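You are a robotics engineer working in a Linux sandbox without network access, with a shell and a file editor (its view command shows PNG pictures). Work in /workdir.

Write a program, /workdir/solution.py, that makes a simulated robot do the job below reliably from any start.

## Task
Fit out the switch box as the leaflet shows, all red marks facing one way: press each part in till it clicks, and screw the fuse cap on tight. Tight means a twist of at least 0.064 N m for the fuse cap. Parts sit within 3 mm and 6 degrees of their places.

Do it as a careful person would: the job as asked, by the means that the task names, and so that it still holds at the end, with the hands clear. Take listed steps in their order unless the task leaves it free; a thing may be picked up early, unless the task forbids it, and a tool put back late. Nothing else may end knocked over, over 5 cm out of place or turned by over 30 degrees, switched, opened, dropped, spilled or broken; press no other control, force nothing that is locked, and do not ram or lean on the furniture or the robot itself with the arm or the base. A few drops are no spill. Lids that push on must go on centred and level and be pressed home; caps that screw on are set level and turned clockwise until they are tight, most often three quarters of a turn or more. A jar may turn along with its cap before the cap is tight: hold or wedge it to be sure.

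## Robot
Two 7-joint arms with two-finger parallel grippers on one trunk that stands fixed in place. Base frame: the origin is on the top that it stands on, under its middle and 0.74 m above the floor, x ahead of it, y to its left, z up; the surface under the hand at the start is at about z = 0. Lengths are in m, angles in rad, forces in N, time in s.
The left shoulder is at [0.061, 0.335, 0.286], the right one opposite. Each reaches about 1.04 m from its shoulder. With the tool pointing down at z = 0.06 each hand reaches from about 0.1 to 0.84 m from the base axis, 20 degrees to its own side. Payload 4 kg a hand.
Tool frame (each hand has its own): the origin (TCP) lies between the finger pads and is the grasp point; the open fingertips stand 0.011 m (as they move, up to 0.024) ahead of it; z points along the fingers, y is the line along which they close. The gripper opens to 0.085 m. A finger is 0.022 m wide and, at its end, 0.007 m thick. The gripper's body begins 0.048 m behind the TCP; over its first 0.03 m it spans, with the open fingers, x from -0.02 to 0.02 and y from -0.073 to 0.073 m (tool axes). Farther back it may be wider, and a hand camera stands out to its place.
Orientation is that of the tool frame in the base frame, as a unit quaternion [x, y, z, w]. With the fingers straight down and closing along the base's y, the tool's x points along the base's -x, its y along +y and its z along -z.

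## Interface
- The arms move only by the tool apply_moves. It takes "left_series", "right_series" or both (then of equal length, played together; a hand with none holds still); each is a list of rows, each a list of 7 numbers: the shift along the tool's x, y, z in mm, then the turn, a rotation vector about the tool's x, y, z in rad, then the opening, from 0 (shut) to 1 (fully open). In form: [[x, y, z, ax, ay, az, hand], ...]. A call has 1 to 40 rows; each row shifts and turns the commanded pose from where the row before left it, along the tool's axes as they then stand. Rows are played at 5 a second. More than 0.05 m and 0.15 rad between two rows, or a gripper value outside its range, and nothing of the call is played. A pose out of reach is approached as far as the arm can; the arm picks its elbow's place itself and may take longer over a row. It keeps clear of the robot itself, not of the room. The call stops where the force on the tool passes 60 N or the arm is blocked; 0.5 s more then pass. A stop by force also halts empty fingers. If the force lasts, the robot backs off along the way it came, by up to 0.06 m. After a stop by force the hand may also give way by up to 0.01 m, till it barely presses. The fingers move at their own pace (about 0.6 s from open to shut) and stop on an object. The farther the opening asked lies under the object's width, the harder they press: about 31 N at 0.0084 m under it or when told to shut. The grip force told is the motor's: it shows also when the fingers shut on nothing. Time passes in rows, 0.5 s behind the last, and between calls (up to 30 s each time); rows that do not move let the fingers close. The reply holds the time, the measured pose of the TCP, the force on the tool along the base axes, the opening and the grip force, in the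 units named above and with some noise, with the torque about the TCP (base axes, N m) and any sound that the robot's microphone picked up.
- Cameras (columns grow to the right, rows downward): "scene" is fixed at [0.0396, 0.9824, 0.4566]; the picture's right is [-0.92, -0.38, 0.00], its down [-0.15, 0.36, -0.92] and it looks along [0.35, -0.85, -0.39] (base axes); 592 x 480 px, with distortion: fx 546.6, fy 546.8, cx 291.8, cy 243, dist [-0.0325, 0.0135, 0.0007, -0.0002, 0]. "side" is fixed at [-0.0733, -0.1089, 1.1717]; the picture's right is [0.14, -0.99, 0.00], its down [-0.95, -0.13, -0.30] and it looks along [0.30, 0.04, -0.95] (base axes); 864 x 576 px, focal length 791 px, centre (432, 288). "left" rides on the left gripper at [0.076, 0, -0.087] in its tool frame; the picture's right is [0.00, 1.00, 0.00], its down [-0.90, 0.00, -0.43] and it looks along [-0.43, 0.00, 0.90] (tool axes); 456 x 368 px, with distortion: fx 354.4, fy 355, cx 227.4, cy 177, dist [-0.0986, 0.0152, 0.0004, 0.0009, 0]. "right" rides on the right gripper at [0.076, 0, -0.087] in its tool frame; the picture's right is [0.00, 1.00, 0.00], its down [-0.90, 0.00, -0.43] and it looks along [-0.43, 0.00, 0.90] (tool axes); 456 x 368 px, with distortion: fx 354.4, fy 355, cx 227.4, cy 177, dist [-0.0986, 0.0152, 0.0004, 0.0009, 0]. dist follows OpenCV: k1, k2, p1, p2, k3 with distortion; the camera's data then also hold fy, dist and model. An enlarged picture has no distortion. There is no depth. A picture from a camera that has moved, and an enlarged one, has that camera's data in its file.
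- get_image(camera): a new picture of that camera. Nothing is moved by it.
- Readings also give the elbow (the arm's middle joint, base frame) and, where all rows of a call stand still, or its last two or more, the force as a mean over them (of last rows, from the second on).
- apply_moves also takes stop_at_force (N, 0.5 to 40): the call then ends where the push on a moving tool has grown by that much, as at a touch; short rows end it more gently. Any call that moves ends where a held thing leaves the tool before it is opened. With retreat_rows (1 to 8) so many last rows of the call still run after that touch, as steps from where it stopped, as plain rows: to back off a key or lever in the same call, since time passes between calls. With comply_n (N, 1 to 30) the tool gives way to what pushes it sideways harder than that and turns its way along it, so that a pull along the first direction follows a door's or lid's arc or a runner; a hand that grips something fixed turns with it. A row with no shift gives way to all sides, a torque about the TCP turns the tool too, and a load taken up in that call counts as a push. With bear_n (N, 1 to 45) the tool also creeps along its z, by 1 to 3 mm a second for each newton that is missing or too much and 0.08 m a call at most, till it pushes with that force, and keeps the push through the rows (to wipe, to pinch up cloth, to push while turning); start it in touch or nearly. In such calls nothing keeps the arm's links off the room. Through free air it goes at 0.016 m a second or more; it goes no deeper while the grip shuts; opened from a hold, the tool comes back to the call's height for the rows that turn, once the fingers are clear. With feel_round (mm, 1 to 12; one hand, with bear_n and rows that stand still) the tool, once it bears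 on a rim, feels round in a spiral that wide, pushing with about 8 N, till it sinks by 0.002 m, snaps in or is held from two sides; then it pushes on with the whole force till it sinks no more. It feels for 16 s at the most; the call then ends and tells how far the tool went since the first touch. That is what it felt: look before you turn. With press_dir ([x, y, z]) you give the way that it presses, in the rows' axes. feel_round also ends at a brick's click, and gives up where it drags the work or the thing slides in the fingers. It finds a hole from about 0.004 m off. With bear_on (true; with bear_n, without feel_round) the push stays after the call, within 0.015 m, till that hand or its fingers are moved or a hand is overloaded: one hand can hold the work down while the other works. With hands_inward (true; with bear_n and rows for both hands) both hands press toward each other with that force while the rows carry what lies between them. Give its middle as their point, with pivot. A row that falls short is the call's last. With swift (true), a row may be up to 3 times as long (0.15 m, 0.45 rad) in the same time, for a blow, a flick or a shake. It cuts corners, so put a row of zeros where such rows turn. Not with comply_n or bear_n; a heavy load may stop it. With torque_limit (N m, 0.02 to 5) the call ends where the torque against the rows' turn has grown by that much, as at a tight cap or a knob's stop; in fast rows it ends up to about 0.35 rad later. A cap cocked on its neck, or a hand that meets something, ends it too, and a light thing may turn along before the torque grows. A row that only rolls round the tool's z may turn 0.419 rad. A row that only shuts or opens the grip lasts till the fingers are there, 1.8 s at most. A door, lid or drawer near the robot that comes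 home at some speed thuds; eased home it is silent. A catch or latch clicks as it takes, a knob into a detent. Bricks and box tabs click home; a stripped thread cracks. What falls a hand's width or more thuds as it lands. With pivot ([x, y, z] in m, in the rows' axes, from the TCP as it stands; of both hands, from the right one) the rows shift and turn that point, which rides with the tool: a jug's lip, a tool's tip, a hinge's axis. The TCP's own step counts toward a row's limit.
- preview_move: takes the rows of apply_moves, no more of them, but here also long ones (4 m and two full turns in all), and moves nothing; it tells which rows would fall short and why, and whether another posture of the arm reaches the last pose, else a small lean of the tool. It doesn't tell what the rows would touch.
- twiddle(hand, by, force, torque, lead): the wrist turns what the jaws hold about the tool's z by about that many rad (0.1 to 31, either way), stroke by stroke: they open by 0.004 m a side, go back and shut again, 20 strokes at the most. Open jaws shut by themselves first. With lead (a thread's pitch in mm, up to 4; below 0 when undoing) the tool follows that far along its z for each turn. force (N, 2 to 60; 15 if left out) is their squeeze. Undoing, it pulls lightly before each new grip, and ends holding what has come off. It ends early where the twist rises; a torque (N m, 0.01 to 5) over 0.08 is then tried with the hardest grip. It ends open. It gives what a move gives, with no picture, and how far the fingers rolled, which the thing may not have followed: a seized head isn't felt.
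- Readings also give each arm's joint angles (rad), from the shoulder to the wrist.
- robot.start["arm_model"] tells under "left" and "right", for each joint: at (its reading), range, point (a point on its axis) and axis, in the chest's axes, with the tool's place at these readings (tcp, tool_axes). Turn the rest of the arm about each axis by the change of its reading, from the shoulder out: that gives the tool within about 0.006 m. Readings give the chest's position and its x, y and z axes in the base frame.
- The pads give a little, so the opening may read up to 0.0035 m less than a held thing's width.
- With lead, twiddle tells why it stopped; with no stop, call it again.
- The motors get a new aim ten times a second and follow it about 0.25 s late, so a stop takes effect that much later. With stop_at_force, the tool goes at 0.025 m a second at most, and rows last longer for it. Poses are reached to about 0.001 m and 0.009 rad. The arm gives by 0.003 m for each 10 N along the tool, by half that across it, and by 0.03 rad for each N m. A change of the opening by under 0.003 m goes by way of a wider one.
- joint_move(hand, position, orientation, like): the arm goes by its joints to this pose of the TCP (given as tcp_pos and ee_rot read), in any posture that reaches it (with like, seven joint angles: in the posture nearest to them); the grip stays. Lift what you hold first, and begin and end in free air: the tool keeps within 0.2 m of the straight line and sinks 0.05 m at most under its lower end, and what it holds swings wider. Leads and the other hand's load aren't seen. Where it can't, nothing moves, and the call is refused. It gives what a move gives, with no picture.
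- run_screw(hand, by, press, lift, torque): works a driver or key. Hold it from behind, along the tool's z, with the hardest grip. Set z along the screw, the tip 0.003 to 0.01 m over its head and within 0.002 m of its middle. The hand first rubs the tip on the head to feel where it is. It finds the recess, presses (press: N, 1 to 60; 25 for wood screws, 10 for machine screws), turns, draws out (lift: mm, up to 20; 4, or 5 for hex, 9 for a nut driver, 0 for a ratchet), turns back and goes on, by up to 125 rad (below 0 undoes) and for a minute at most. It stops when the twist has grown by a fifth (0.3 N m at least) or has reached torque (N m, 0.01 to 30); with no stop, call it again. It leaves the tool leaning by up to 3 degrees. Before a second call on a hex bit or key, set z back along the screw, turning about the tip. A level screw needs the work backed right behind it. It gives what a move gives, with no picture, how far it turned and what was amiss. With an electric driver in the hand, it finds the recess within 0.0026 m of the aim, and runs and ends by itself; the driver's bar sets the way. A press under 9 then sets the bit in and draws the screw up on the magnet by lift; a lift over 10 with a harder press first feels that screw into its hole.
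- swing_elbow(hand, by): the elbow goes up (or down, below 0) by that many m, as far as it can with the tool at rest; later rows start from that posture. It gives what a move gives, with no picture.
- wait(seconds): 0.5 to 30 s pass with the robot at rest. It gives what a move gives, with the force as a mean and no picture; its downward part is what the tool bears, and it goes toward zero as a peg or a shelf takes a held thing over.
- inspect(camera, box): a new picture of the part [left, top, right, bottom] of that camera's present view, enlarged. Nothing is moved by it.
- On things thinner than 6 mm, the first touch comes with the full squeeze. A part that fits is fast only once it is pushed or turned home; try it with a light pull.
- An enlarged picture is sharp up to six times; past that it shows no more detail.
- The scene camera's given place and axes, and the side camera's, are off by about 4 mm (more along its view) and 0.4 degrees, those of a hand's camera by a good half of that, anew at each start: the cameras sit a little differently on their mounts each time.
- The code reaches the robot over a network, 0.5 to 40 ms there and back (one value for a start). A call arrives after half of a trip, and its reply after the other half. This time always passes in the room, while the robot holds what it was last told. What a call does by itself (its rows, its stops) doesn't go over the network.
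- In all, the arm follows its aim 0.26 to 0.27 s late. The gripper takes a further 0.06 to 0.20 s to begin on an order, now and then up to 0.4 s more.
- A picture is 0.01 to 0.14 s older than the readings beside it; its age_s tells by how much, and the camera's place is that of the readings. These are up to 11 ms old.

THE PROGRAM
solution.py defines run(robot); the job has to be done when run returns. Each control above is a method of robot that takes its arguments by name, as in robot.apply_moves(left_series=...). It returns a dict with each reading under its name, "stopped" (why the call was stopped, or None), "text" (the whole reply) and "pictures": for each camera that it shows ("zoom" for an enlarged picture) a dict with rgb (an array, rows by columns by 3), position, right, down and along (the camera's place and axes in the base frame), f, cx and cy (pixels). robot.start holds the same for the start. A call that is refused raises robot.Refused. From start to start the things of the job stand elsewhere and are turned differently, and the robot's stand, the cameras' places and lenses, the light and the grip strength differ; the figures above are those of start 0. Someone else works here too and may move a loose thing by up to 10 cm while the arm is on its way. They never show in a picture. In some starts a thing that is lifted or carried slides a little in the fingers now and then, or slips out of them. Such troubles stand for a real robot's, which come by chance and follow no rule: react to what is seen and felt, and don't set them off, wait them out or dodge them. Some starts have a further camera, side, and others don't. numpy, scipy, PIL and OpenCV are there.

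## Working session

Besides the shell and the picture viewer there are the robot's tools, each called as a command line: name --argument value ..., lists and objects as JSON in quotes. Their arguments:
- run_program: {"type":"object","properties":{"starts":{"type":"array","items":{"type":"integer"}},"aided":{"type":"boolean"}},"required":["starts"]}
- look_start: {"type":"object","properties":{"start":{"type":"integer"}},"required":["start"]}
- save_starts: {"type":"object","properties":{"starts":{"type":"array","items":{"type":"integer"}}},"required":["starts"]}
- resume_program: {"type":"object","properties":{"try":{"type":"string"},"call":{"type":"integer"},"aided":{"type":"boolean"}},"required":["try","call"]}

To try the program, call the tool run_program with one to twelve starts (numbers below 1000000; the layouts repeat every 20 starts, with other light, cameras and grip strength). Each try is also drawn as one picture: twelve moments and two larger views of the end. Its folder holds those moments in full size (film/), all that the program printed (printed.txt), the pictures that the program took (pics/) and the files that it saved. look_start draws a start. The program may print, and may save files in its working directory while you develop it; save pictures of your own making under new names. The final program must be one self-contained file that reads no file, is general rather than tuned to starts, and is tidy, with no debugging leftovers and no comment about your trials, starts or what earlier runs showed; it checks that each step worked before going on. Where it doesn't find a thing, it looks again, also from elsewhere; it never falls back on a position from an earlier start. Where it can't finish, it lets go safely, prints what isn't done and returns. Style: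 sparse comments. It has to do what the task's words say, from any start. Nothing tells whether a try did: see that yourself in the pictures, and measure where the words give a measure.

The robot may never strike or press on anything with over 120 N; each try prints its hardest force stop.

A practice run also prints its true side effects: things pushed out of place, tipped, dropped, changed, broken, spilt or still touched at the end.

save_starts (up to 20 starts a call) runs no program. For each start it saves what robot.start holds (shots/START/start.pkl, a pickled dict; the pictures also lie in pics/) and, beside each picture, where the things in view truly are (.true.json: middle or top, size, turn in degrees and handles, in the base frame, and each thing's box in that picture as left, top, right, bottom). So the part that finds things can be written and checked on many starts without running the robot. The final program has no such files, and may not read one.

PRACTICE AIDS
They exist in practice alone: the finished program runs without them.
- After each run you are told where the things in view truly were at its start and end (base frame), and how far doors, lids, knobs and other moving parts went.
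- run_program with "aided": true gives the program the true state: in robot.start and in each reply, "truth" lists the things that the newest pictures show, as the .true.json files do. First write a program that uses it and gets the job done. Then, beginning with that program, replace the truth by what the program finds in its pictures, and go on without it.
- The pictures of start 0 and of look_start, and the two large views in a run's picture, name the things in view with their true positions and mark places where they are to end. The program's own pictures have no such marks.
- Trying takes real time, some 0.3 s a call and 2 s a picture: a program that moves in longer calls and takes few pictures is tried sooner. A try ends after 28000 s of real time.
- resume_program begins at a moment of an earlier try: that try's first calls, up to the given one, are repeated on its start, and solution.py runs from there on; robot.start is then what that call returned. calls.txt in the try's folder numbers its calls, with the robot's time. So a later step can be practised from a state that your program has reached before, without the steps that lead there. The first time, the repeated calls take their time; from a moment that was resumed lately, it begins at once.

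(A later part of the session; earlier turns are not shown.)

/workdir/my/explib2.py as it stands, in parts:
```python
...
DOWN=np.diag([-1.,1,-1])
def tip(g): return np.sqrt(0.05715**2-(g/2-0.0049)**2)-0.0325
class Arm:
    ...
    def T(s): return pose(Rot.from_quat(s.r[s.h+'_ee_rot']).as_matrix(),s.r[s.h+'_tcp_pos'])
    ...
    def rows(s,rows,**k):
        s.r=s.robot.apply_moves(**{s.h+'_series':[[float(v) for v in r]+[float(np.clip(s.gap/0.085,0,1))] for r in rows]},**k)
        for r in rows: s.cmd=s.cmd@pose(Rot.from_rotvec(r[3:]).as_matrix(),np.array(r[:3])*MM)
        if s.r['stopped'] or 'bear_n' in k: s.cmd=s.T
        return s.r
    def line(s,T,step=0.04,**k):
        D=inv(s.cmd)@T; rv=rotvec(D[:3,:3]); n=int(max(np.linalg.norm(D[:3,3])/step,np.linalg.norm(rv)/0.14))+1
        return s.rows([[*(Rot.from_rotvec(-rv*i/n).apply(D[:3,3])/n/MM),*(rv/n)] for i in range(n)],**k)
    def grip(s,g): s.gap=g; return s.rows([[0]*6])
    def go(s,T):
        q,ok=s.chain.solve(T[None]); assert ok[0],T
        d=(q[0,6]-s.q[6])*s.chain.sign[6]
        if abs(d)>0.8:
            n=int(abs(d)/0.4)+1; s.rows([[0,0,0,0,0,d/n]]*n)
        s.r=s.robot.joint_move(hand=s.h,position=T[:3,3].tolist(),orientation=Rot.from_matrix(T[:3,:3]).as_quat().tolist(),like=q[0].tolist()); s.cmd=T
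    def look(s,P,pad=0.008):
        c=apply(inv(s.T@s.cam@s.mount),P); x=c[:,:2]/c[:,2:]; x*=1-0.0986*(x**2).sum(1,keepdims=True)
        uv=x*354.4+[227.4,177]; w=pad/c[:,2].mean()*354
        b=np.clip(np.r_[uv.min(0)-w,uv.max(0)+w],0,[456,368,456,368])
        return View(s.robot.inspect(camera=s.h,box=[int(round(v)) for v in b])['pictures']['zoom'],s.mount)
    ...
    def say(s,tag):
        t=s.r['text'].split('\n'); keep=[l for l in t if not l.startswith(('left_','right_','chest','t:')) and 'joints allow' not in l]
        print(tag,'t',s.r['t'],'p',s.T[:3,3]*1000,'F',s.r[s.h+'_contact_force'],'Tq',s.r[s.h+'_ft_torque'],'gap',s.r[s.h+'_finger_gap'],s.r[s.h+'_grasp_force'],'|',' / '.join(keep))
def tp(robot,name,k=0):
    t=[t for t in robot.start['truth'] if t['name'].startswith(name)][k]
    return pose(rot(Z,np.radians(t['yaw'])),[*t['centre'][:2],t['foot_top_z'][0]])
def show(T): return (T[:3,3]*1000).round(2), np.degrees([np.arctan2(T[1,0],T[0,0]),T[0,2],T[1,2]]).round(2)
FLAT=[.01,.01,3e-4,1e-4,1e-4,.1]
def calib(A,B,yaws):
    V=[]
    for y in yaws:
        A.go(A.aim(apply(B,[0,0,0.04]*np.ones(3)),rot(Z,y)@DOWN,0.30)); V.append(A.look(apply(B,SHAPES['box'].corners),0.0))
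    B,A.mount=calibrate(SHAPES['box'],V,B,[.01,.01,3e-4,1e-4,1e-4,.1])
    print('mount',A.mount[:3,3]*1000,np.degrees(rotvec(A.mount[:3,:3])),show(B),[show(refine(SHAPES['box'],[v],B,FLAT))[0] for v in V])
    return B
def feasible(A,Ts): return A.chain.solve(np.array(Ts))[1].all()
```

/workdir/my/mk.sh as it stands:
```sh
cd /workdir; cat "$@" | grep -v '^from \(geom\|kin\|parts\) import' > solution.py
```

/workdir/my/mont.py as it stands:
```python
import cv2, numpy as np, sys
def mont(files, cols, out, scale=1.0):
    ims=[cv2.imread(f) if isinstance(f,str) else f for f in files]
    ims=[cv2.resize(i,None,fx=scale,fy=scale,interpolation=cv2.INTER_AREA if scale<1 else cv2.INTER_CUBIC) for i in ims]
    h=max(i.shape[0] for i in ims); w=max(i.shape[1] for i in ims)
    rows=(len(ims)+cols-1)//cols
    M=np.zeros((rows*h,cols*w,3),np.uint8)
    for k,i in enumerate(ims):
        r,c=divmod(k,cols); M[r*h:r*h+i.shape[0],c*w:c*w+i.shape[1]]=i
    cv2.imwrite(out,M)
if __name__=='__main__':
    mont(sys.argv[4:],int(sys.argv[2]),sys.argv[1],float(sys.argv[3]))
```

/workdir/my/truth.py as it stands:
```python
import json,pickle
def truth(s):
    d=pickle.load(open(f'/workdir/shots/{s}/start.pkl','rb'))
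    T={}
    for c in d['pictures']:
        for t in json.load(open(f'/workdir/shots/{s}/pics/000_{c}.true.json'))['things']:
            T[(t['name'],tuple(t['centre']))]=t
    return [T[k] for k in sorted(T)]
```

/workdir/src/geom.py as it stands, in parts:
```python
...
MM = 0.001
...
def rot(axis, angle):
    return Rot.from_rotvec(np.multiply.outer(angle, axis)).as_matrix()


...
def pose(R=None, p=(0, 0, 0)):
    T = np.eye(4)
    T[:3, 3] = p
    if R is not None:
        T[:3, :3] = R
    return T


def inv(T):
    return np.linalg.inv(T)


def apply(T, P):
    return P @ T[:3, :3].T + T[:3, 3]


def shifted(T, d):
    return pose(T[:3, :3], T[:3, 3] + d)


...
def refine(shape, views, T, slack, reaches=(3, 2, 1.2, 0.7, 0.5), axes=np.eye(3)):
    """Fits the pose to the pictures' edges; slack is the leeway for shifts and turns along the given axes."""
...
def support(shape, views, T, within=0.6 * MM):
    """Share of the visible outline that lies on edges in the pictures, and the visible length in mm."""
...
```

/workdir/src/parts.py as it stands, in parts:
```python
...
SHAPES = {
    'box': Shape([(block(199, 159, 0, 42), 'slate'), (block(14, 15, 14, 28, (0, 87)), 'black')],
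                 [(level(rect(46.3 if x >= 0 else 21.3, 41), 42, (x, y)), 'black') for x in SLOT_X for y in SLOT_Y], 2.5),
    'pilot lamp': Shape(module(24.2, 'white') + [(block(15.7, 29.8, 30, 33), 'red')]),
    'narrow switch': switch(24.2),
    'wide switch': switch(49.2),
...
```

View /workdir/start0/pics/000_scene.png

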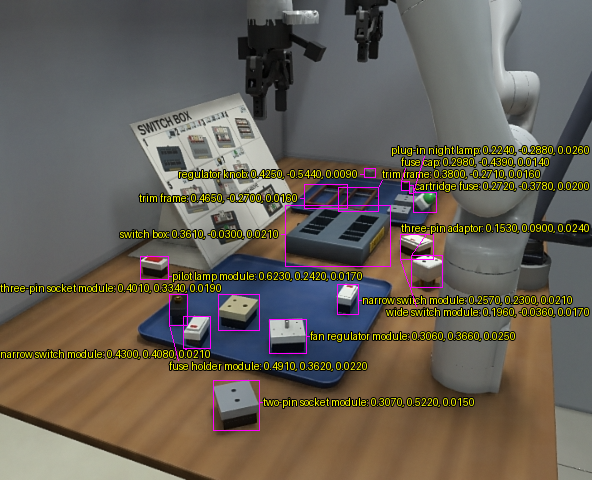

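View /workdir/start0/pics/000_side.png

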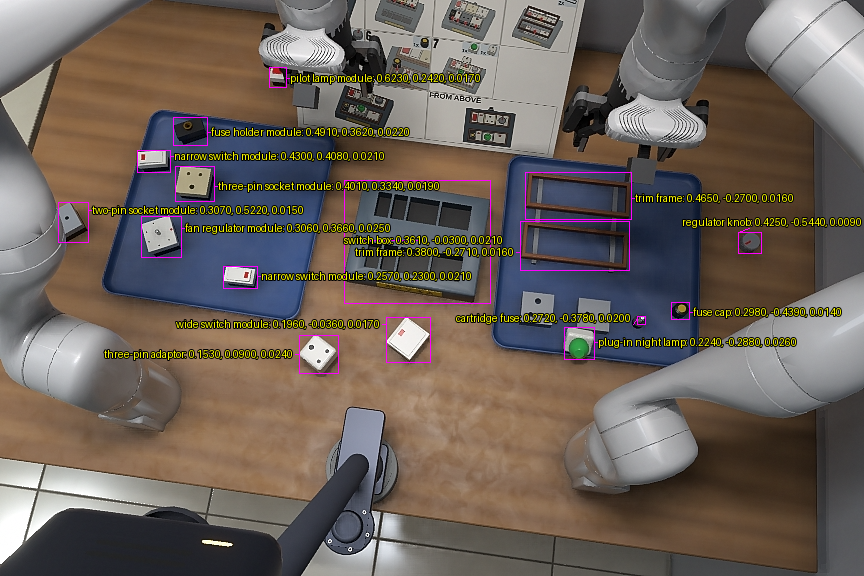

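```bash
cd /workdir && python3 - <<'E'
import sys; sys.path.insert(0,'my')
from truth import truth
for s in (0,4):
    print(s)
    for t in truth(s): print('  ',t['name'],t['centre'],t['size'],t['yaw'],t.get('tilt'),t['foot_top_z'])
E
cat runs/008_start0/printed.txt | cut -c1-260 | tail -40
```

```text
0
   cartridge fuse [0.272, -0.378, 0.02] [0.006, 0.006, 0.032] -89.0 0 [0.004, 0.036]
   fan regulator module [0.306, 0.366, 0.025] [0.049, 0.045, 0.041] -153.0 0 [0.004, 0.045]
   fuse cap [0.298, -0.439, 0.014] [0.022, 0.022, 0.02] -72.0 0 [0.004, 0.024]
   fuse holder module [0.491, 0.362, 0.022] [0.024, 0.045, 0.036] -151.0 0 [0.004, 0.04]
   narrow switch module [0.257, 0.23, 0.021] [0.024, 0.045, 0.034] -179.0 0 [0.004, 0.038]
   narrow switch module [0.43, 0.408, 0.021] [0.024, 0.045, 0.034] 12.0 0 [0.004, 0.038]
   pilot lamp module [0.623, 0.242, 0.017] [0.024, 0.045, 0.033] 92.0 0 [0.0, 0.033]
   plug-in night lamp [0.224, -0.288, 0.026] [0.04, 0.034, 0.061] -93.0 47 [-0.007, 0.06]
   regulator knob [0.425, -0.544, 0.009] [0.03, 0.03, 0.017] 38.0 0 [0.0, 0.017]
   switch box [0.361, -0.03, 0.021] [0.2, 0.176, 0.042] -92.0 0 [0.0, 0.042]
   three-pin adaptor [0.153, 0.09, 0.024] [0.04, 0.042, 0.048] -30.0 0 [0.0, 0.048]
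   three-pin socket module [0.401, 0.334, 0.019] [0.049, 0.045, 0.03] 92.0 0 [0.004, 0.034]
   trim frame [0.38, -0.271, 0.016] [0.163, 0.059, 0.01] -89.0 0 [0.011, 0.022]
   trim frame [0.465, -0.27, 0.016] [0.163, 0.059, 0.01] -89.0 0 [0.011, 0.022]
   two-pin socket module [0.307, 0.522, 0.015] [0.049, 0.045, 0.03] -49.0 0 [0.0, 0.03]
   wide switch module [0.196, -0.036, 0.017] [0.049, 0.045, 0.034] -30.0 0 [0.0, 0.034]
4
   cartridge fuse [0.258, -0.355, 0.02] [0.006, 0.006, 0.032] -85.0 0 [0.004, 0.036]
   fan regulator module [0.371, 0.43, 0.025] [0.049, 0.045, 0.041] -125.0 0 [0.004, 0.045]
   fuse cap [0.205, -0.156, 0.014] [0.022, 0.022, 0.02] 88.0 0 [0.004, 0.024]
   fuse holder module [0.24, 0.323, 0.022] [0.024, 0.045, 0.036] 38.0 0 [0.004, 0.04]
   narrow switch module [0.354, 0.235, 0.021] [0.024, 0.045, 0.034] 116.0 0 [0.004, 0.038]
   narrow switch module [0.674, 0.299, 0.017] [0.024, 0.045, 0.034] 68.0 0 [0.0, 0.034]
   pilot lamp module [0.32, 0.357, 0.021] [0.024, 0.045, 0.033] -32.0 0 [0.004, 0.037]
   plug-in night lamp [0.216, -0.396, 0.035] [0.04, 0.034, 0.061] 99.0 0 [0.004, 0.065]
   regulator knob [0.419, -0.36, 0.013] [0.03, 0.03, 0.017] 71.0 0 [0.004, 0.021]
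   switch box [0.269, 0.028, 0.021] [0.2, 0.176, 0.042] 76.0 0 [0.0, 0.042]
   three-pin adaptor [0.297, -0.404, 0.028] [0.04, 0.042, 0.048] 74.0 0 [0.004, 0.052]
   three-pin socket module [0.413, 0.326, 0.019] [0.049, 0.045, 0.03] 157.0 0 [0.004, 0.034]
   trim frame [0.358, -0.241, 0.016] [0.163, 0.059, 0.01] -85.0 0 [0.011, 0.022]
   trim frame [0.443, -0.234, 0.016] [0.163, 0.059, 0.01] -85.0 0 [0.011, 0.022]
   two-pin socket module [0.464, 0.44, 0.019] [0.049, 0.045, 0.03] 124.0 0 [0.004, 0.034]
   wide switch module [0.471, 0.092, 0.017] [0.049, 0.045, 0.034] -142.0 0 [0.0, 0.034]
grip t 61.5 p [399.5 331.6  46.6] F [0.6, -0.4, -0.4] Tq [0.0, -0.01, 0.02] gap 0.0447 30.4 | 
lifted t 62.6 p [402.4 332.1 147.3] F [0.0, 0.7, -0.1] Tq [0.01, -0.03, -0.02] gap 0.0447 30.9 | 
in hand (array([ 1.01, -0.11, -0.15]), array([-0.06, -0.39, -0.36])) (np.float64(0.9995108752428783), np.float64(333.63082512092103))
over t 73.0 p [396.4 -31.   88.7] F [0.5, -0.1, -1.0] Tq [0.0, -0.02, -0.03] gap 0.0447 30.7 | 
goal z 0.06652862637094814
step t 73.8 p [396.4 -30.9  85.2] F [0.8, -0.3, 0.3] Tq [-0.01, -0.03, 0.04] gap 0.0447 30.8 | 
step t 74.5 p [396.7 -31.2  84.8] F [-0.7, 0.2, 3.0] Tq [-0.05, -0.03, 0.03] gap 0.0447 30.7 | 
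step t 75.3 p [396.6 -31.2  84.7] F [-0.4, 0.5, 5.2] Tq [-0.04, -0.03, -0.01] gap 0.0447 31.2 | 
step t 76.0 p [396.7 -31.2  84.7] F [-1.4, 1.3, 11.2] Tq [0.01, 0.08, -0.03] gap 0.0447 30.7 | 
step t 76.8 p [396.7 -31.3  84.7] F [-1.9, 3.7, 13.8] Tq [0.07, 0.09, -0.01] gap 0.0447 30.4 | 
step t 77.5 p [396.8 -31.4  84.7] F [-2.7, 4.3, 18.5] Tq [0.1, 0.07, -0.02] gap 0.0447 30.9 | 
step t 78.2 p [396.9 -31.4  84.5] F [-3.1, 4.9, 21.3] Tq [0.11, 0.15, -0.03] gap 0.0447 31.0 | 
step t 79.0 p [397.1 -31.6  84.5] F [-3.6, 5.7, 25.9] Tq [0.13, 0.15, -0.04] gap 0.0447 30.9 | 
step t 79.7 p [397.2 -31.8  84.3] F [-4.2, 5.8, 28.3] Tq [0.08, 0.1, -0.02] gap 0.0447 30.6 | 
step t 80.4 p [397.5 -32.7  82.8] F [-5.2, 5.1, 29.2] Tq [0.13, 0.07, -0.04] gap 0.0447 30.5 | 
step t 81.2 p [397.9 -33.4  79.8] F [-3.4, 3.5, 27.0] Tq [0.06, 0.12, -0.02] gap 0.0447 31.1 | 
step t 81.9 p [397.9 -33.8  78.2] F [-2.4, 2.5, 26.9] Tq [0.04, 0.1, -0.05] gap 0.0447 30.1 | 
step t 82.7 p [398.4 -33.7  75.3] F [-2.8, 1.8, 26.3] Tq [0.01, 0.07, 0.0] gap 0.0447 29.8 | 
open t 84.1 p [398.4 -33.5  75.4] F [0.7, -0.1, 1.0] Tq [0.01, -0.01, 0.03] gap 0.0603 0.1 | 
seated (array([ 1.24, 42.79, 24.78]), array([-0.12, -0.79,  0.35])) (np.float64(0.33206621477627835), np.float64(336.3023379334959))
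narrow switch (array([429.92, 407.86,   2.08]), array([12.29,  0.28,  0.02])) (np.float64(0.9627296957151287), np.float64(411.23305643933406))
grip t 94.9 p [431.3 408.   44.6] F [-0.3, -0.7, 0.9] Tq [-0.01, 0.0, 0.01] gap 0.0453 30.9 | 
lifted t 96.0 p [430.1 407.6 145.8] F [0.7, 1.4, 1.0] Tq [0.01, -0.01, 0.01] gap 0.0453 30.8 | 
in hand (array([-1.96,  0.62, -0.69]), array([-0.26,  0.46, -0.44])) (np.float64(0.851180191370112), np.float64(400.9242916240704))
over t 103.2 p [397.9   4.2  88.5] F [0.1, -0.5, -0.1] Tq [-0.02, 0.01, -0.02] gap 0.0453 31.0 | 
goal z 0.06707809573434165
touch t 104.4 p [398.4   3.9  82.7] F [-1.1, 0.0, 0.3] Tq [0.03, -0.02, 0.0] gap 0.0453 31.1 | stopped in row 1 (left hand): the force on the tool changed by as much as was asked; the commanded pose now lies on the row's line, as far along as the tool got
feel t 121.5 p [398.6   0.5  82.3] F [1.5, 0.9, 7.1] Tq [0.07, -0.12, 0.0] gap 0.0448 30.4 | the left tool went since the first touch: [0.0004, -0.0035, -0.0001]
open t 123.1 p [398.2   0.6  82.3] F [-0.6, -0.8, -0.3] Tq [-0.02, -0.01, -0.04] gap 0.0599 0.1 | 
seated (array([-39.35,  45.98,  24.82]), array([-0.38,  0.36,  0.45])) (np.float64(0.48902591768888587), np.float64(412.2721733058555))
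fan regulator (array([306.59, 365.86,   3.07]), array([-152.67,    0.18,    0.06])) (np.float64(0.9127258999175945), np.float64(353.97792559078533))
grip t 133.3 p [308.5 366.2  44.8] F [1.1, 0.9, 0.5] Tq [-0.02, 0.03, -0.02] gap 0.0449 30.7 | 
lifted t 134.5 p [308.6 366.1 145.7] F [0.1, 0.1, -0.4] Tq [-0.03, 0.0, -0.05] gap 0.0449 31.2 | 
in hand (array([ 0.04, -0.2 ,  1.14]), array([-0.04, -0.47, -0.28])) (np.float64(0.7771493316556161), np.float64(355.67850635293405))
over t 142.6 p [393.3 -81.3  86.1] F [-0.1, 0.2, 0.0] Tq [0.02, 0.04, -0.02] gap 0.0449 30.9 | 
goal z 0.06523262334114027
touch t 143.6 p [393.1 -81.5  83.3] F [0.3, 0.5, 0.3] Tq [-0.03, 0.01, -0.02] gap 0.0449 30.6 | stopped in row 1 (left hand): the force on the tool changed by as much as was asked; the commanded pose now lies on the row's line, as far along as the tool got
bear t 146.1 p [394.1 -82.4  82.9] F [-3.1, 5.8, 18.6] Tq [-0.04, 0.18, -0.06] gap 0.0449 30.5 | 
open t 147.6 p [394.  -82.5  82.8] F [1.0, -0.6, 0.6] Tq [0.05, 0.04, 0.01] gap 0.0598 0.1 | 
seated (array([48.41, 44.09, 25.54]), array([ 1.9 , -0.13, -0.02])) (np.float64(0.15151426558465655), np.float64(353.97149134987774))
```

```bash
cd /workdir && python3 - <<'E'
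import sys; sys.path.insert(0,'my')
from truth import truth
for s in (9,10,14):
    print(s,'; '.join('%s %.2f %.2f y%d t%d'%(t['name'][:9],*t['centre'][:2],t['yaw'],t['tilt']) for t in truth(s)))
E
python3 my/mont.py my/m1.png 3 1 shots/9/pics/000_scene.png shots/10/pics/000_scene.png shots/14/pics/000_scene.png
```

```text
9 cartridge 0.28 -0.34 y-90 t0; fan regul 0.39 0.42 y-89 t0; fuse cap 0.41 -0.08 y-96 t0; fuse hold 0.47 -0.01 y113 t0; narrow sw 0.23 0.41 y177 t0; narrow sw 0.25 0.48 y91 t0; pilot lam 0.44 0.14 y-156 t0; plug-in n 0.30 -0.39 y85 t0; regulator 0.45 -0.47 y-141 t0; switch bo 0.27 0.06 y-84 t0; three-pin 0.57 -0.32 y156 t0; three-pin 0.43 0.32 y120 t0; trim fram 0.39 -0.23 y-90 t0; trim fram 0.47 -0.23 y-90 t0; two-pin s 0.45 0.43 y-169 t0; wide swit 0.31 0.26 y-96 t0
10 cartridge 0.28 -0.34 y-90 t0; fan regul 0.44 0.46 y141 t0; fuse cap 0.53 -0.47 y-127 t0; fuse hold 0.36 0.41 y16 t0; narrow sw 0.20 0.13 y72 t0; narrow sw 0.26 0.24 y-39 t0; pilot lam 0.35 0.23 y177 t0; plug-in n 0.45 -0.03 y60 t0; regulator 0.48 -0.09 y28 t0; switch bo 0.25 0.00 y-179 t0; three-pin 0.32 -0.33 y-168 t0; three-pin 0.15 0.20 y66 t0; trim fram 0.39 -0.23 y-90 t0; trim fram 0.47 -0.23 y-90 t0; two-pin s 0.46 0.13 y-32 t0; wide swit 0.40 0.22 y112 t0
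14 cartridge 0.26 -0.32 y-88 t0; fan regul 0.37 0.26 y-10 t0; fuse cap 0.21 -0.35 y-94 t0; fuse hold 0.28 0.13 y165 t0; narrow sw 0.12 0.12 y-114 t0; narrow sw 0.49 0.46 y162 t0; pilot lam 0.18 0.08 y-169 t0; plug-in n 0.23 -0.09 y155 t0; regulator 0.53 -0.47 y-154 t0; switch bo 0.40 0.05 y-91 t0; three-pin 0.17 -0.19 y14 t0; three-pin 0.47 0.37 y-48 t0; trim fram 0.36 -0.21 y-88 t0; trim fram 0.45 -0.21 y-88 t0; two-pin s 0.45 0.27 y108 t0; wide swit 0.27 0.33 y159 t0
```

View /workdir/my/m1.png

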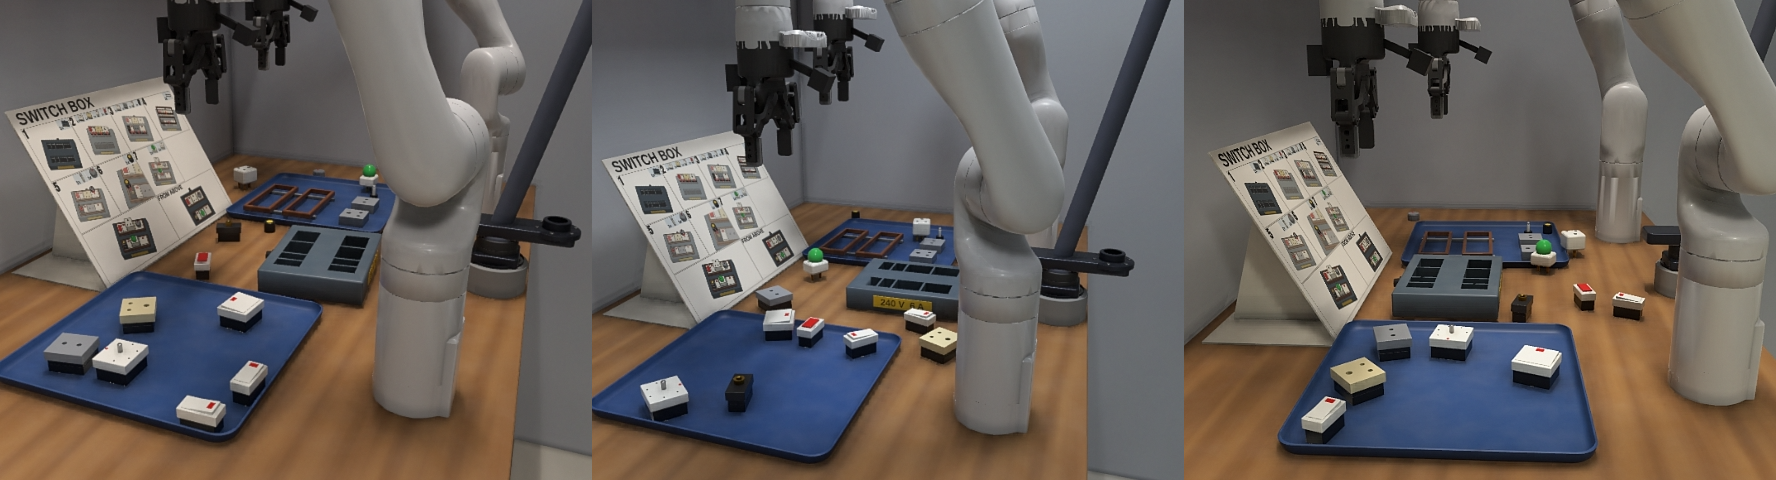

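```bash
cd /workdir && cat > my/exp5.py <<'E'
def fresh(robot,name,k=0):
    r=robot.get_image(camera='scene'); T=[t for t in r['truth'] if t['name'].startswith(name)]
    if len(T)<=k: return tp(robot,name,k)
    t=T[k]; return pose(rot(Z,np.radians(t['yaw'])),[*t['centre'][:2],t['foot_top_z'][0]])
def boxlook(robot,A,held=None):
    B=fresh(robot,'switch box')@pose(None,[0,-0.008,0])
    return B
def fit_module(robot,A,name,tname,k,slot,err=(0,0),mode=0):
    S=SHAPES[name]; P=tp(robot,tname,k); B=boxlook(robot,A); goal=B@pose(None,[slot[0]*MM,slot[1]*MM,0.024])
    up=pose(None,[0,0,-0.07])
    for a in (0,np.pi):
        G=pose(rot(Z,a)@DOWN,[0,0,0.0205+tip(0.045)])
        if feasible(A,[P@G,goal@G,P@G@up,goal@G@up]): break
    else: print('cannot',name); return
    A.gap=0.062; A.go(shifted(P@G@up,[0,0,0.03])); A.line(P@G@up)
    v=A.look(apply(P,S.corners)); P=refine(S,[v],P,FLAT); print(name,show(P),support(S,[v],P))
    A.line(P@G@pose(None,[0,0,-0.015])); A.line(P@G,stop_at_force=5); A.grip(0); A.say('grip')
    A.line(shifted(P@G,[0,0,0.12]))
    A.go(shifted(goal@G,[0,0,0.10]))
    B=boxlook(robot,A); goal=B@pose(None,[slot[0]*MM,slot[1]*MM,0.024])
    A.line(shifted(goal@G,[0,0,0.06]))
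    H=A.T@inv(G); v=A.look(apply(H,S.corners)); H=refine(S,[v],H,[.002,.002,3e-4,.01,.01,.02]); G2=inv(H)@v.given@inv(A.cam)
    print('in hand',show(G@inv(G2)),support(S,[v],H))
    v=A.look(apply(B,SHAPES['box'].corners),0); v.blockers=[(S,H,0.002)]; B2=refine(SHAPES['box'],[v],B,FLAT); print('box',show(inv(B)@B2),support(SHAPES['box'],[v],B2))
    goal=shifted(B2@pose(None,[slot[0]*MM,slot[1]*MM,0.024]),[*err,0])
    A.line(shifted(goal@G2,[0,0,0.022])); A.say('over'); print('goal z',(goal@G2)[2,3])
    if mode==0:
        for i in range(17):
            A.line(shifted(A.cmd,[0,0,-0.002 if i else -0.004])); A.say('step')
            if A.r[A.h+'_contact_force'][2]>26 or 'click' in A.r['text']: break
    else:
        A.line(shifted(goal@G2,[0,0,-0.002]),stop_at_force=5); A.say('touch')
        if mode==1: A.rows([[0]*6]*3,bear_n=20,feel_round=3); A.say('feel')
        if mode==2: A.rows([[0]*6]*10,bear_n=20); A.say('bear')
    A.grip(0.056); A.say('open'); A.line(shifted(A.cmd,[0,0,0.07]))
    v=A.look(apply(goal,S.corners),0.02); H=refine(S,[v],goal,[.003,.003,.003,.05,.05,.05]); print('seated',show(inv(B2)@H),support(S,[v],H))
    if mode==3:
        A.gap=0; top=goal@pose(G[:3,:3],[0,0,0.030+0.0241+(0.004 if 'switch' in name else 0)])
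        A.line(shifted(top,[0,0,0.012])); A.rows([[0]*6]*3)
        for i in range(14):
            A.line(shifted(A.cmd,[0,0,-0.002])); A.say('press')
            if A.r[A.h+'_contact_force'][2]>40 or 'click' in A.r['text']: break
        A.line(shifted(A.cmd,[0,0,0.07]))
    A.line(shifted(A.cmd,[0,0,0.04]))
def run(robot):
    A=Arm(robot,'left'); R=Arm(robot,'right')
    R.go(pose(rot(Z,0.5)@DOWN,[0.35,-0.36,0.35]))
    B=calib(A,tp(robot,'switch box')@pose(None,[0,-0.008,0]),(0,1.6,-1.6))
    fit_module(robot,A,'pilot lamp','pilot',0,(-62.5,42.5),mode=0)
    fit_module(robot,A,'three-pin socket','three-pin socket',0,(0,42.5),mode=3)
    fit_module(robot,A,'fan regulator','fan',0,(50,42.5),(0.002,0.001),1)
E
bash my/mk.sh src/geom.py src/kin.py src/parts.py my/explib2.py my/exp5.py
```

```text
(no output)
```

run_program --starts '[9]' --aided true

```text
start 9: the program ran to its end; ended at 127 s after 105 calls; force stops 0; side effects: none; picture: runs/009_start9/film.png
truly, at the start (base frame, m): cartridge fuse middle [0.276, -0.335, 0.02], turned -90.0 degrees; switch box middle [0.266, 0.061, 0.021], turned -84.0 degrees; pilot lamp module middle [0.437, 0.136, 0.017], turned -156.0 degrees; narrow switch module middle [0.251, 0.479, 0.021], turned 91.0 degrees; three-pin socket module middle [0.435, 0.318, 0.019], turned 120.0 degrees; fan regulator module middle [0.389, 0.423, 0.025], turned -89.0 degrees; fuse holder module middle [0.465, -0.015, 0.018], turned 113.0 degrees; narrow switch module middle [0.23, 0.407, 0.021], turned 177.0 degrees; two-pin socket module middle [0.454, 0.43, 0.019], turned -169.0 degrees; wide switch module middle [0.31, 0.26, 0.021], turned -96.0 degrees; trim frame middle [0.386, -0.23, 0.016],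 turned -90.0 degrees; trim frame middle [0.471, -0.23, 0.016], turned -90.0 degrees; regulator knob middle [0.447, -0.467, 0.009], turned -141.0 degrees; fuse cap middle [0.414, -0.084, 0.01], turned -96.0 degrees; three-pin adaptor middle [0.574, -0.317, 0.024], turned 156.0 degrees; plug-in night lamp middle [0.301, -0.386, 0.035], turned 85.0 degrees
truly, at the end (base frame, m): cartridge fuse middle [0.276, -0.335, 0.02], turned -90.0 degrees; switch box middle [0.266, 0.061, 0.021], turned -84.0 degrees; pilot lamp module middle [0.294, 0.127, 0.041], turned -83.0 degrees; narrow switch module middle [0.251, 0.479, 0.021], turned 91.0 degrees; three-pin socket module middle [0.3, 0.064, 0.039], turned -84.0 degrees; fan regulator module middle [0.305, 0.015, 0.045], turned -84.0 degrees; fuse holder module middle [0.465, -0.015, 0.018], turned 113.0 degrees; narrow switch module middle [0.23, 0.407, 0.021], turned 177.0 degrees; two-pin socket module middle [0.448, 0.43, 0.019], turned -170.0 degrees; wide switch module middle [0.31, 0.26, 0.021], turned -96.0 degrees; trim frame middle [0.386, -0.23, 0.016], turned -90.0 degrees; trim frame middle [0.471, -0.23, 0.016], turned -90.0 degrees; regulator knob middle [0.447, -0.467, 0.009], turned -141.0 degrees; fuse cap middle [0.414, -0.084, 0.01], turned -96.0 degrees; three-pin adaptor middle [0.574, -0.317, 0.024], turned 156.0 degrees; plug-in night lamp middle [0.301, -0.386, 0.035], turned 85.0 degrees
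 [-0.4, -0.9, -0.5] Tq [-0.03, 0.0, -0.01] gap 0.0 24.1 | 
press t 93.6 p [300.3  66.3  82.7] F [-0.4, -0.9, 0.2] Tq [0.03, 0.01, 0.0] gap 0.0 24.0 | 
press t 94.3 p [300.5  65.2  80. ] F [-0.3, -0.5, -0.1] Tq [0.01, 0.02, 0.01] gap 0.0 24.2 | 
press t 95.1 p [300.8  65.2  78. ] F [-0.3, -0.6, 0.5] Tq [0.04, 0.0, 0.01] gap 0.0 24.4 | 
press t 95.8 p [300.8  65.2  78. ] F [-1.1, 1.9, 7.1] Tq [0.09, -0.01, -0.06] gap 0.0 23.8 | 
press t 96.6 p [300.9  65.1  78. ] F [0.2, 2.0, 9.7] Tq [0.09, 0.03, -0.06] gap 0.0 24.1 | 
press t 97.4 p [301.   65.2  78. ] F [-2.4, 1.7, 14.5] Tq [0.13, 0.05, 0.0] gap 0.0 24.0 | 
press t 98.1 p [301.1  65.   78. ] F [-2.9, 3.7, 17.6] Tq [0.15, 0.07, 0.03] gap 0.0 23.6 | 
press t 98.9 p [301.1  64.9  78. ] F [-3.6, 4.9, 23.9] Tq [0.18, 0.12, 0.0] gap 0.0 23.3 | 
press t 99.6 p [301.1  64.7  78. ] F [-3.2, 6.6, 29.9] Tq [0.22, 0.1, -0.05] gap 0.0 24.4 | 
press t 100.4 p [301.2  64.4  78.2] F [-3.7, 6.4, 34.4] Tq [0.24, 0.17, 0.0] gap 0.0 24.2 | 
press t 101.1 p [301.2  64.3  78.2] F [-5.6, 6.5, 40.3] Tq [0.24, 0.21, 0.03] gap 0.0 23.7 | 
fan regulator (array([388.38, 423.73,   3.9 ]), array([-88.69,  -0.  ,   0.  ])) (np.float64(0.911409901479047), np.float64(353.91886475366823))
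grip t 112.1 p [390.3 424.3  48.4] F [-1.2, -0.2, 4.7] Tq [-0.01, -0.13, -0.01] gap 0.0455 33.9 | 
in hand (array([-1.06, -0.15, -0.04]), array([0.18, 0.15, 0.11])) (np.float64(0.8249789338872981), np.float64(355.2387203475803))
box (array([-0.82, -0.42,  0.04]), array([-0.05,  0.  , -0.  ])) (np.float64(0.6949362911860498), np.float64(988.9620531269654))
over t 120.2 p [306.9  16.   89.9] F [-0.3, 0.1, -0.1] Tq [-0.03, 0.02, 0.01] gap 0.0455 33.9 | 
goal z 0.06644877727905302
touch t 121.3 p [306.6  15.4  85.5] F [-2.2, -0.3, 0.2] Tq [-0.05, 0.05, -0.01] gap 0.0455 32.9 | stopped in row 1 (left hand): the force on the tool changed by as much as was asked; the commanded pose now lies on the row's line, as far along as the tool got
feel t 124.2 p [305.2  15.6  68.5] F [0.7, -1.0, -0.4] Tq [0.04, 0.03, 0.0] gap 0.0455 33.9 | the left tool went since the first touch: [-0.0014, -0.0001, -0.017] / heard: snap / stopped in row 3 (left hand): it sank and bears again, or is held from two sides; the commanded pose is now the measured one
open t 125.2 p [305.1  15.7  68.3] F [-0.1, -0.6, -0.2] Tq [-0.02, 0.01, 0.01] gap 0.0558 0.0 | 
seated (array([50.6 , 42.21, 24.21]), array([ 0.33, -1.98, -0.26])) (np.float64(0.6076608656044534), np.float64(353.11479348437837))
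```

```bash
cd /workdir && cut -c1-220 runs/009_start9/printed.txt | head -40
```

```text
mount [-1.35  1.11 -0.17] [-0.32  0.08  0.08] (array([258.06,  60.22,  -0.  ]), array([-84.09,   0.  ,  -0.  ])) [array([258.16,  60.2 ,  -0.11]), array([258.03,  60.18,   0.04]), array([258.11,  60.28,   0.04])]
pilot lamp (array([436.32, 136.29,   0.01]), array([-155.78,   -0.  ,   -0.  ])) (np.float64(0.986201005228095), np.float64(356.3214197797082))
grip t 36.0 p [435.2 137.2  42. ] F [0.6, 0.4, 1.2] Tq [0.04, 0.01, 0.01] gap 0.0451 33.9 | 
in hand (array([-0.84, -0.31,  0.2 ]), array([-0.09, -0.03, -0.05])) (np.float64(0.9685759418141082), np.float64(360.4111936700609))
box (array([-0.23, -0.12,  0.01]), array([-0.11, -0.  , -0.  ])) (np.float64(0.8014461711851142), np.float64(1649.9625981983345))
over t 45.0 p [294.2 126.2  87.7] F [-1.6, 0.7, -0.7] Tq [-0.01, -0.01, 0.0] gap 0.0451 33.6 | 
goal z 0.06618792981378066
step t 45.7 p [293.4 125.6  83.4] F [0.5, -0.5, -1.0] Tq [-0.01, 0.0, 0.01] gap 0.0451 33.6 | 
step t 46.5 p [294.5 125.9  81.2] F [0.1, 0.8, 0.7] Tq [0.02, 0.0, 0.0] gap 0.0451 34.0 | 
step t 47.2 p [294.2 126.2  80.1] F [0.4, 0.8, 0.1] Tq [-0.03, 0.01, 0.02] gap 0.0451 33.7 | 
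step t 48.0 p [294.3 126.   78.6] F [-0.1, -0.3, 1.4] Tq [0.03, 0.01, -0.04] gap 0.0451 33.8 | 
step t 48.8 p [294.3 126.   77.3] F [-0.5, 0.8, 4.4] Tq [0.01, 0.01, 0.0] gap 0.0451 33.6 | 
step t 49.5 p [294.3 126.   75. ] F [-0.6, 0.7, 1.9] Tq [0.04, 0.02, 0.01] gap 0.0451 34.0 | 
step t 50.3 p [294.5 125.9  72.5] F [-2.1, -0.5, 3.2] Tq [-0.02, 0.08, -0.02] gap 0.0451 33.5 | 
step t 51.0 p [294.5 125.8  71.1] F [-3.0, 1.6, 6.2] Tq [0.05, 0.09, -0.02] gap 0.0451 33.6 | 
step t 51.8 p [294.5 125.9  70.6] F [-3.8, 1.2, 8.5] Tq [0.02, 0.07, -0.01] gap 0.0451 33.6 | 
step t 52.5 p [294.5 126.   69.6] F [-3.7, 0.3, 11.3] Tq [0.04, 0.1, -0.05] gap 0.0451 32.9 | 
step t 53.3 p [294.4 126.1  67.3] F [-2.9, -0.1, 9.3] Tq [0.03, 0.07, -0.02] gap 0.0451 33.7 | 
step t 54.1 p [294.4 126.   65.8] F [-3.8, 0.0, 13.4] Tq [0.01, 0.02, -0.02] gap 0.0451 33.9 | heard: snap
step t 54.8 p [294.4 125.9  65.8] F [-2.8, 2.1, 18.5] Tq [0.1, 0.03, -0.03] gap 0.0451 33.7 | 
step t 55.6 p [294.4 125.9  65.8] F [-2.7, 3.8, 22.2] Tq [0.11, 0.08, -0.03] gap 0.0451 34.0 | 
step t 56.3 p [294.4 125.9  65.7] F [-3.7, 3.0, 27.2] Tq [0.12, 0.07, -0.01] gap 0.0451 34.0 | 
open t 57.7 p [294.3 125.9  65.7] F [0.2, 0.0, -0.1] Tq [0.0, -0.02, -0.03] gap 0.0561 0.0 | 
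seated (array([-61.76,  42.2 ,  22.93]), array([ 1.23, -1.14,  0.44])) (np.float64(0.8771936012803929), np.float64(356.00821228988605))
three-pin socket (array([435.11, 318.16,   4.21]), array([119.97,  -0.  ,   0.  ])) (np.float64(0.998741563743861), np.float64(337.0780558729725))
grip t 72.0 p [436.  318.2  45.3] F [1.2, -0.6, -0.2] Tq [-0.02, 0.0, -0.01] gap 0.045 34.1 | 
in hand (array([-0.06,  0.03,  0.13]), array([ 0.05,  0.15, -0.12])) (np.float64(0.9479995683227356), np.float64(333.70250627367983))
box (array([-0.47, -0.05,  0.04]), array([-0.12,  0.  , -0.  ])) (np.float64(0.7378596765568488), np.float64(1241.3235580951891))
over t 84.4 p [301.5  64.1  89.8] F [-0.3, 0.0, -0.5] Tq [0.0, -0.02, 0.01] gap 0.045 34.0 | 
goal z 0.06628743113376931
touch t 86.0 p [300.   64.6  65.6] F [0.0, -2.4, -0.7] Tq [-0.01, -0.06, 0.07] gap 0.045 33.7 | heard: snap
open t 86.9 p [300.9  65.8  65.4] F [-0.3, 0.2, -0.1] Tq [0.02, -0.04, 0.0] gap 0.0563 0.0 | 
seated (array([-0.3 , 41.53, 24.64]), array([-0.13,  0.06,  0.01])) (np.float64(0.8872563808066194), np.float64(336.39547682850406))
press t 91.3 p [299.7  66.6  87.8] F [-0.4, -0.3, -1.0] Tq [-0.02, -0.01, 0.01] gap 0.0 23.8 | 
press t 92.1 p [301.5  65.6  86.2] F [0.1, 0.4, -0.4] Tq [-0.02, 0.03, 0.03] gap 0.0 24.4 | 
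press t 92.8 p [300.4  65.2  84.9] F [-0.4, -0.9, -0.5] Tq [-0.03, 0.0, -0.01] gap 0.0 24.1 | 
press t 93.6 p [300.3  66.3  82.7] F [-0.4, -0.9, 0.2] Tq [0.03, 0.01, 0.0] gap 0.0 24.0 | 
press t 94.3 p [300.5  65.2  80. ] F [-0.3, -0.5, -0.1] Tq [0.01, 0.02, 0.01] gap 0.0 24.2 | 
press t 95.1 p [300.8  65.2  78. ] F [-0.3, -0.6, 0.5] Tq [0.04, 0.0, 0.01] gap 0.0 24.4 | 
press t 95.8 p [300.8  65.2  78. ] F [-1.1, 1.9, 7.1] Tq [0.09, -0.01, -0.06] gap 0.0 23.8 | 
```

View /workdir/runs/009_start9/film.png

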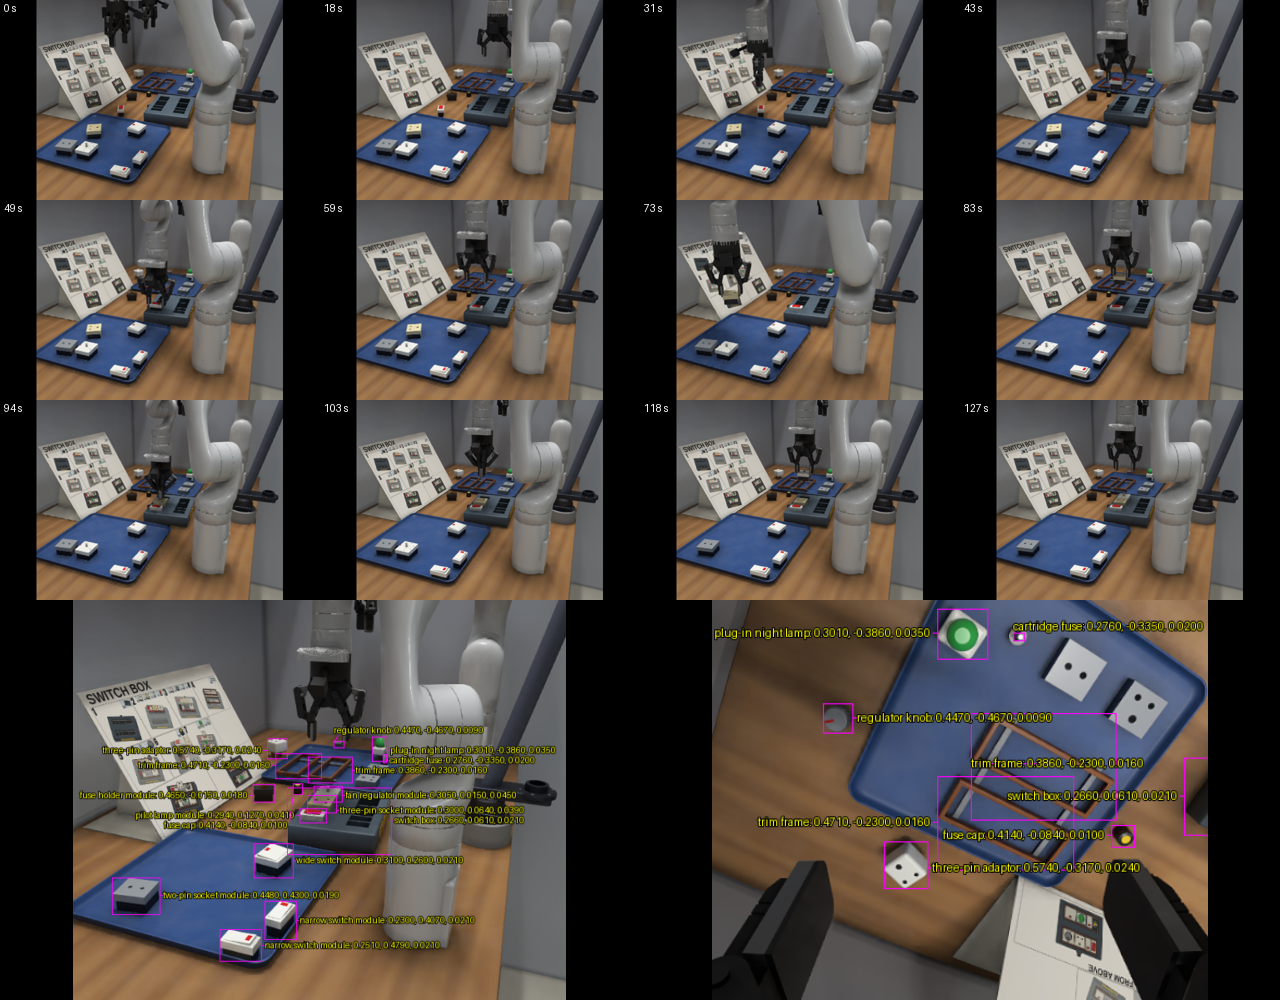

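```bash
cd /workdir
tail -3 runs/009_start9/calls.txt | cut -c1-200
cat > my/exp6.py <<'E'
def fresh(robot,name,k=0):
    for cam in ('scene','right','left'):
        r=robot.get_image(camera=cam); T=[t for t in r['truth'] if t['name'].startswith(name) and (t['foot_top_z'][0]<0.02)]
        if T: break
    t=T[min(k,len(T)-1)]; return pose(rot(Z,np.radians(t['yaw'])),[*t['centre'][:2],t['foot_top_z'][0]])
def fit(robot,A,B,name,tname,k,place,gz,width,mode=1,yaws=(0,np.pi),depth=0.022,spins=(0,),limit=26,extra=0.015):
    S=SHAPES[name]; P=fresh(robot,tname,k); goal=B@pose(None,np.array(place)*MM)
    up=pose(None,[0,0,-0.07]); best=None
    for a in yaws:
      for sp in spins:
        G=pose(rot(Z,a)@DOWN,[0,0,gz+tip(width)]); g=goal@pose(rot(Z,sp))
        if best is None and feasible(A,[P@G,g@G,P@G@up,g@G@up]): best=G,sp
    if best is None: print('cannot',name); return
    G,sp=best; place=pose(rot(Z,sp),np.array(place)*MM); goal=B@place
    A.gap=min(width+extra,0.085); A.go(shifted(P@G@up,[0,0,0.05])); A.line(P@G@up)
    v=A.look(apply(P,S.corners)); P=refine(S,[v],P,FLAT); print(name,show(P),support(S,[v],P))
    A.line(P@G@pose(None,[0,0,-0.015])); A.line(P@G,stop_at_force=5); A.grip(0); A.say('grip')
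    A.line(shifted(P@G,[0,0,0.14]))
    A.go(shifted(goal@G,[0,0,0.10]))
    A.line(shifted(goal@G,[0,0,0.06]))
    H=A.T@inv(G); v=A.look(apply(H,S.corners)); H=refine(S,[v],H,[.002,.002,3e-4,.01,.01,.02]); G2=inv(H)@v.given@inv(A.cam)
    print('in hand',show(G@inv(G2)),support(S,[v],H))
    v=A.look(apply(B,SHAPES['box'].corners),0); v.blockers=[(S,H,0.002)]; B2=refine(SHAPES['box'],[v],B,FLAT); print('box',show(inv(B)@B2),support(SHAPES['box'],[v],B2))
    goal=B@place
    A.line(shifted(goal@G2,[0,0,depth])); A.say('over'); print('goal z',(goal@G2)[2,3])
    if mode==0:
        for i in range(25):
            A.line(shifted(A.cmd,[0,0,-0.002])); A.say('step')
            if A.r[A.h+'_contact_force'][2]>limit or 'snap' in A.r['text']: break
    elif mode==9: return
    else:
        A.line(shifted(goal@G2,[0,0,-0.002]),stop_at_force=5); A.say('touch')
        if 'snap' not in A.r['text']: A.rows([[0]*6]*3,bear_n=20,feel_round=3); A.say('feel')
    A.grip(min(width+0.01,0.085)); A.say('open'); A.line(shifted(A.cmd,[0,0,0.07]))
    v=A.look(apply(goal,S.corners),0.02); H=refine(S,[v],goal,[.003,.003,.003,.05,.05,.05]); print('seated',show(inv(B)@H),support(S,[v],H))
    A.line(shifted(A.cmd,[0,0,0.04]))
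def run(robot):
    robot.start=robot.wait(seconds=0.5)|{'pictures':{}}
    A=Arm(robot,'left'); A.mount=pose(Rot.from_rotvec(np.radians([-0.32,0.08,0.08])).as_matrix(),np.array([-1.35,1.11,-0.17])*MM)
    B=pose(rot(Z,np.radians(-84.09)),[0.25806,0.06022,0])
    for name,tname,k,slot in (('narrow switch','narrow',0,(-37.5,42.5)),('fuse holder','fuse holder',0,(-62.5,-42.5)),('narrow switch','narrow',0,(-37.5,-42.5)),('two-pin socket','two-pin',0,(0,-42.5)),('wide switch','wide',0,(50,-42.5))):
        fit(robot,A,B,name,tname,k,(*slot,24),0.0205,0.045)
    A.go(pose(rot(Z,0)@DOWN,[0.33,0.4,0.3]))
    robot.start=A.r|{'pictures':{}}
    R=Arm(robot,'right'); R.grip(0.085)
    B=calib(R,B,(0,1.6,-1.6))
    fit(robot,R,B,'frame','trim',0,(0,42.5,42),0.002,0.059,0,depth=0.016,spins=(0,np.pi))
    fit(robot,R,B,'frame','trim',0,(0,-42.5,42),0.002,0.059,1,depth=0.016,spins=(0,np.pi))
    fit(robot,R,B,'fuse','cartr',0,(-62.5,-42.5,40),0.024,0.006,0,depth=0.024,spins=(0,np.pi/2,np.pi,-np.pi/2),limit=10)
    fit(robot,R,B,'knob','regulator knob',0,(50,42.5,55),0.005,0.030,0,depth=0.014,yaws=(0,np.pi,np.pi/2,-np.pi/2))
E
bash my/mk.sh src/geom.py src/kin.py src/parts.py my/explib2.py my/exp6.py
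```

```text
103 126.2 s apply_moves
104 126.2 s inspect
105 127.2 s apply_moves
```

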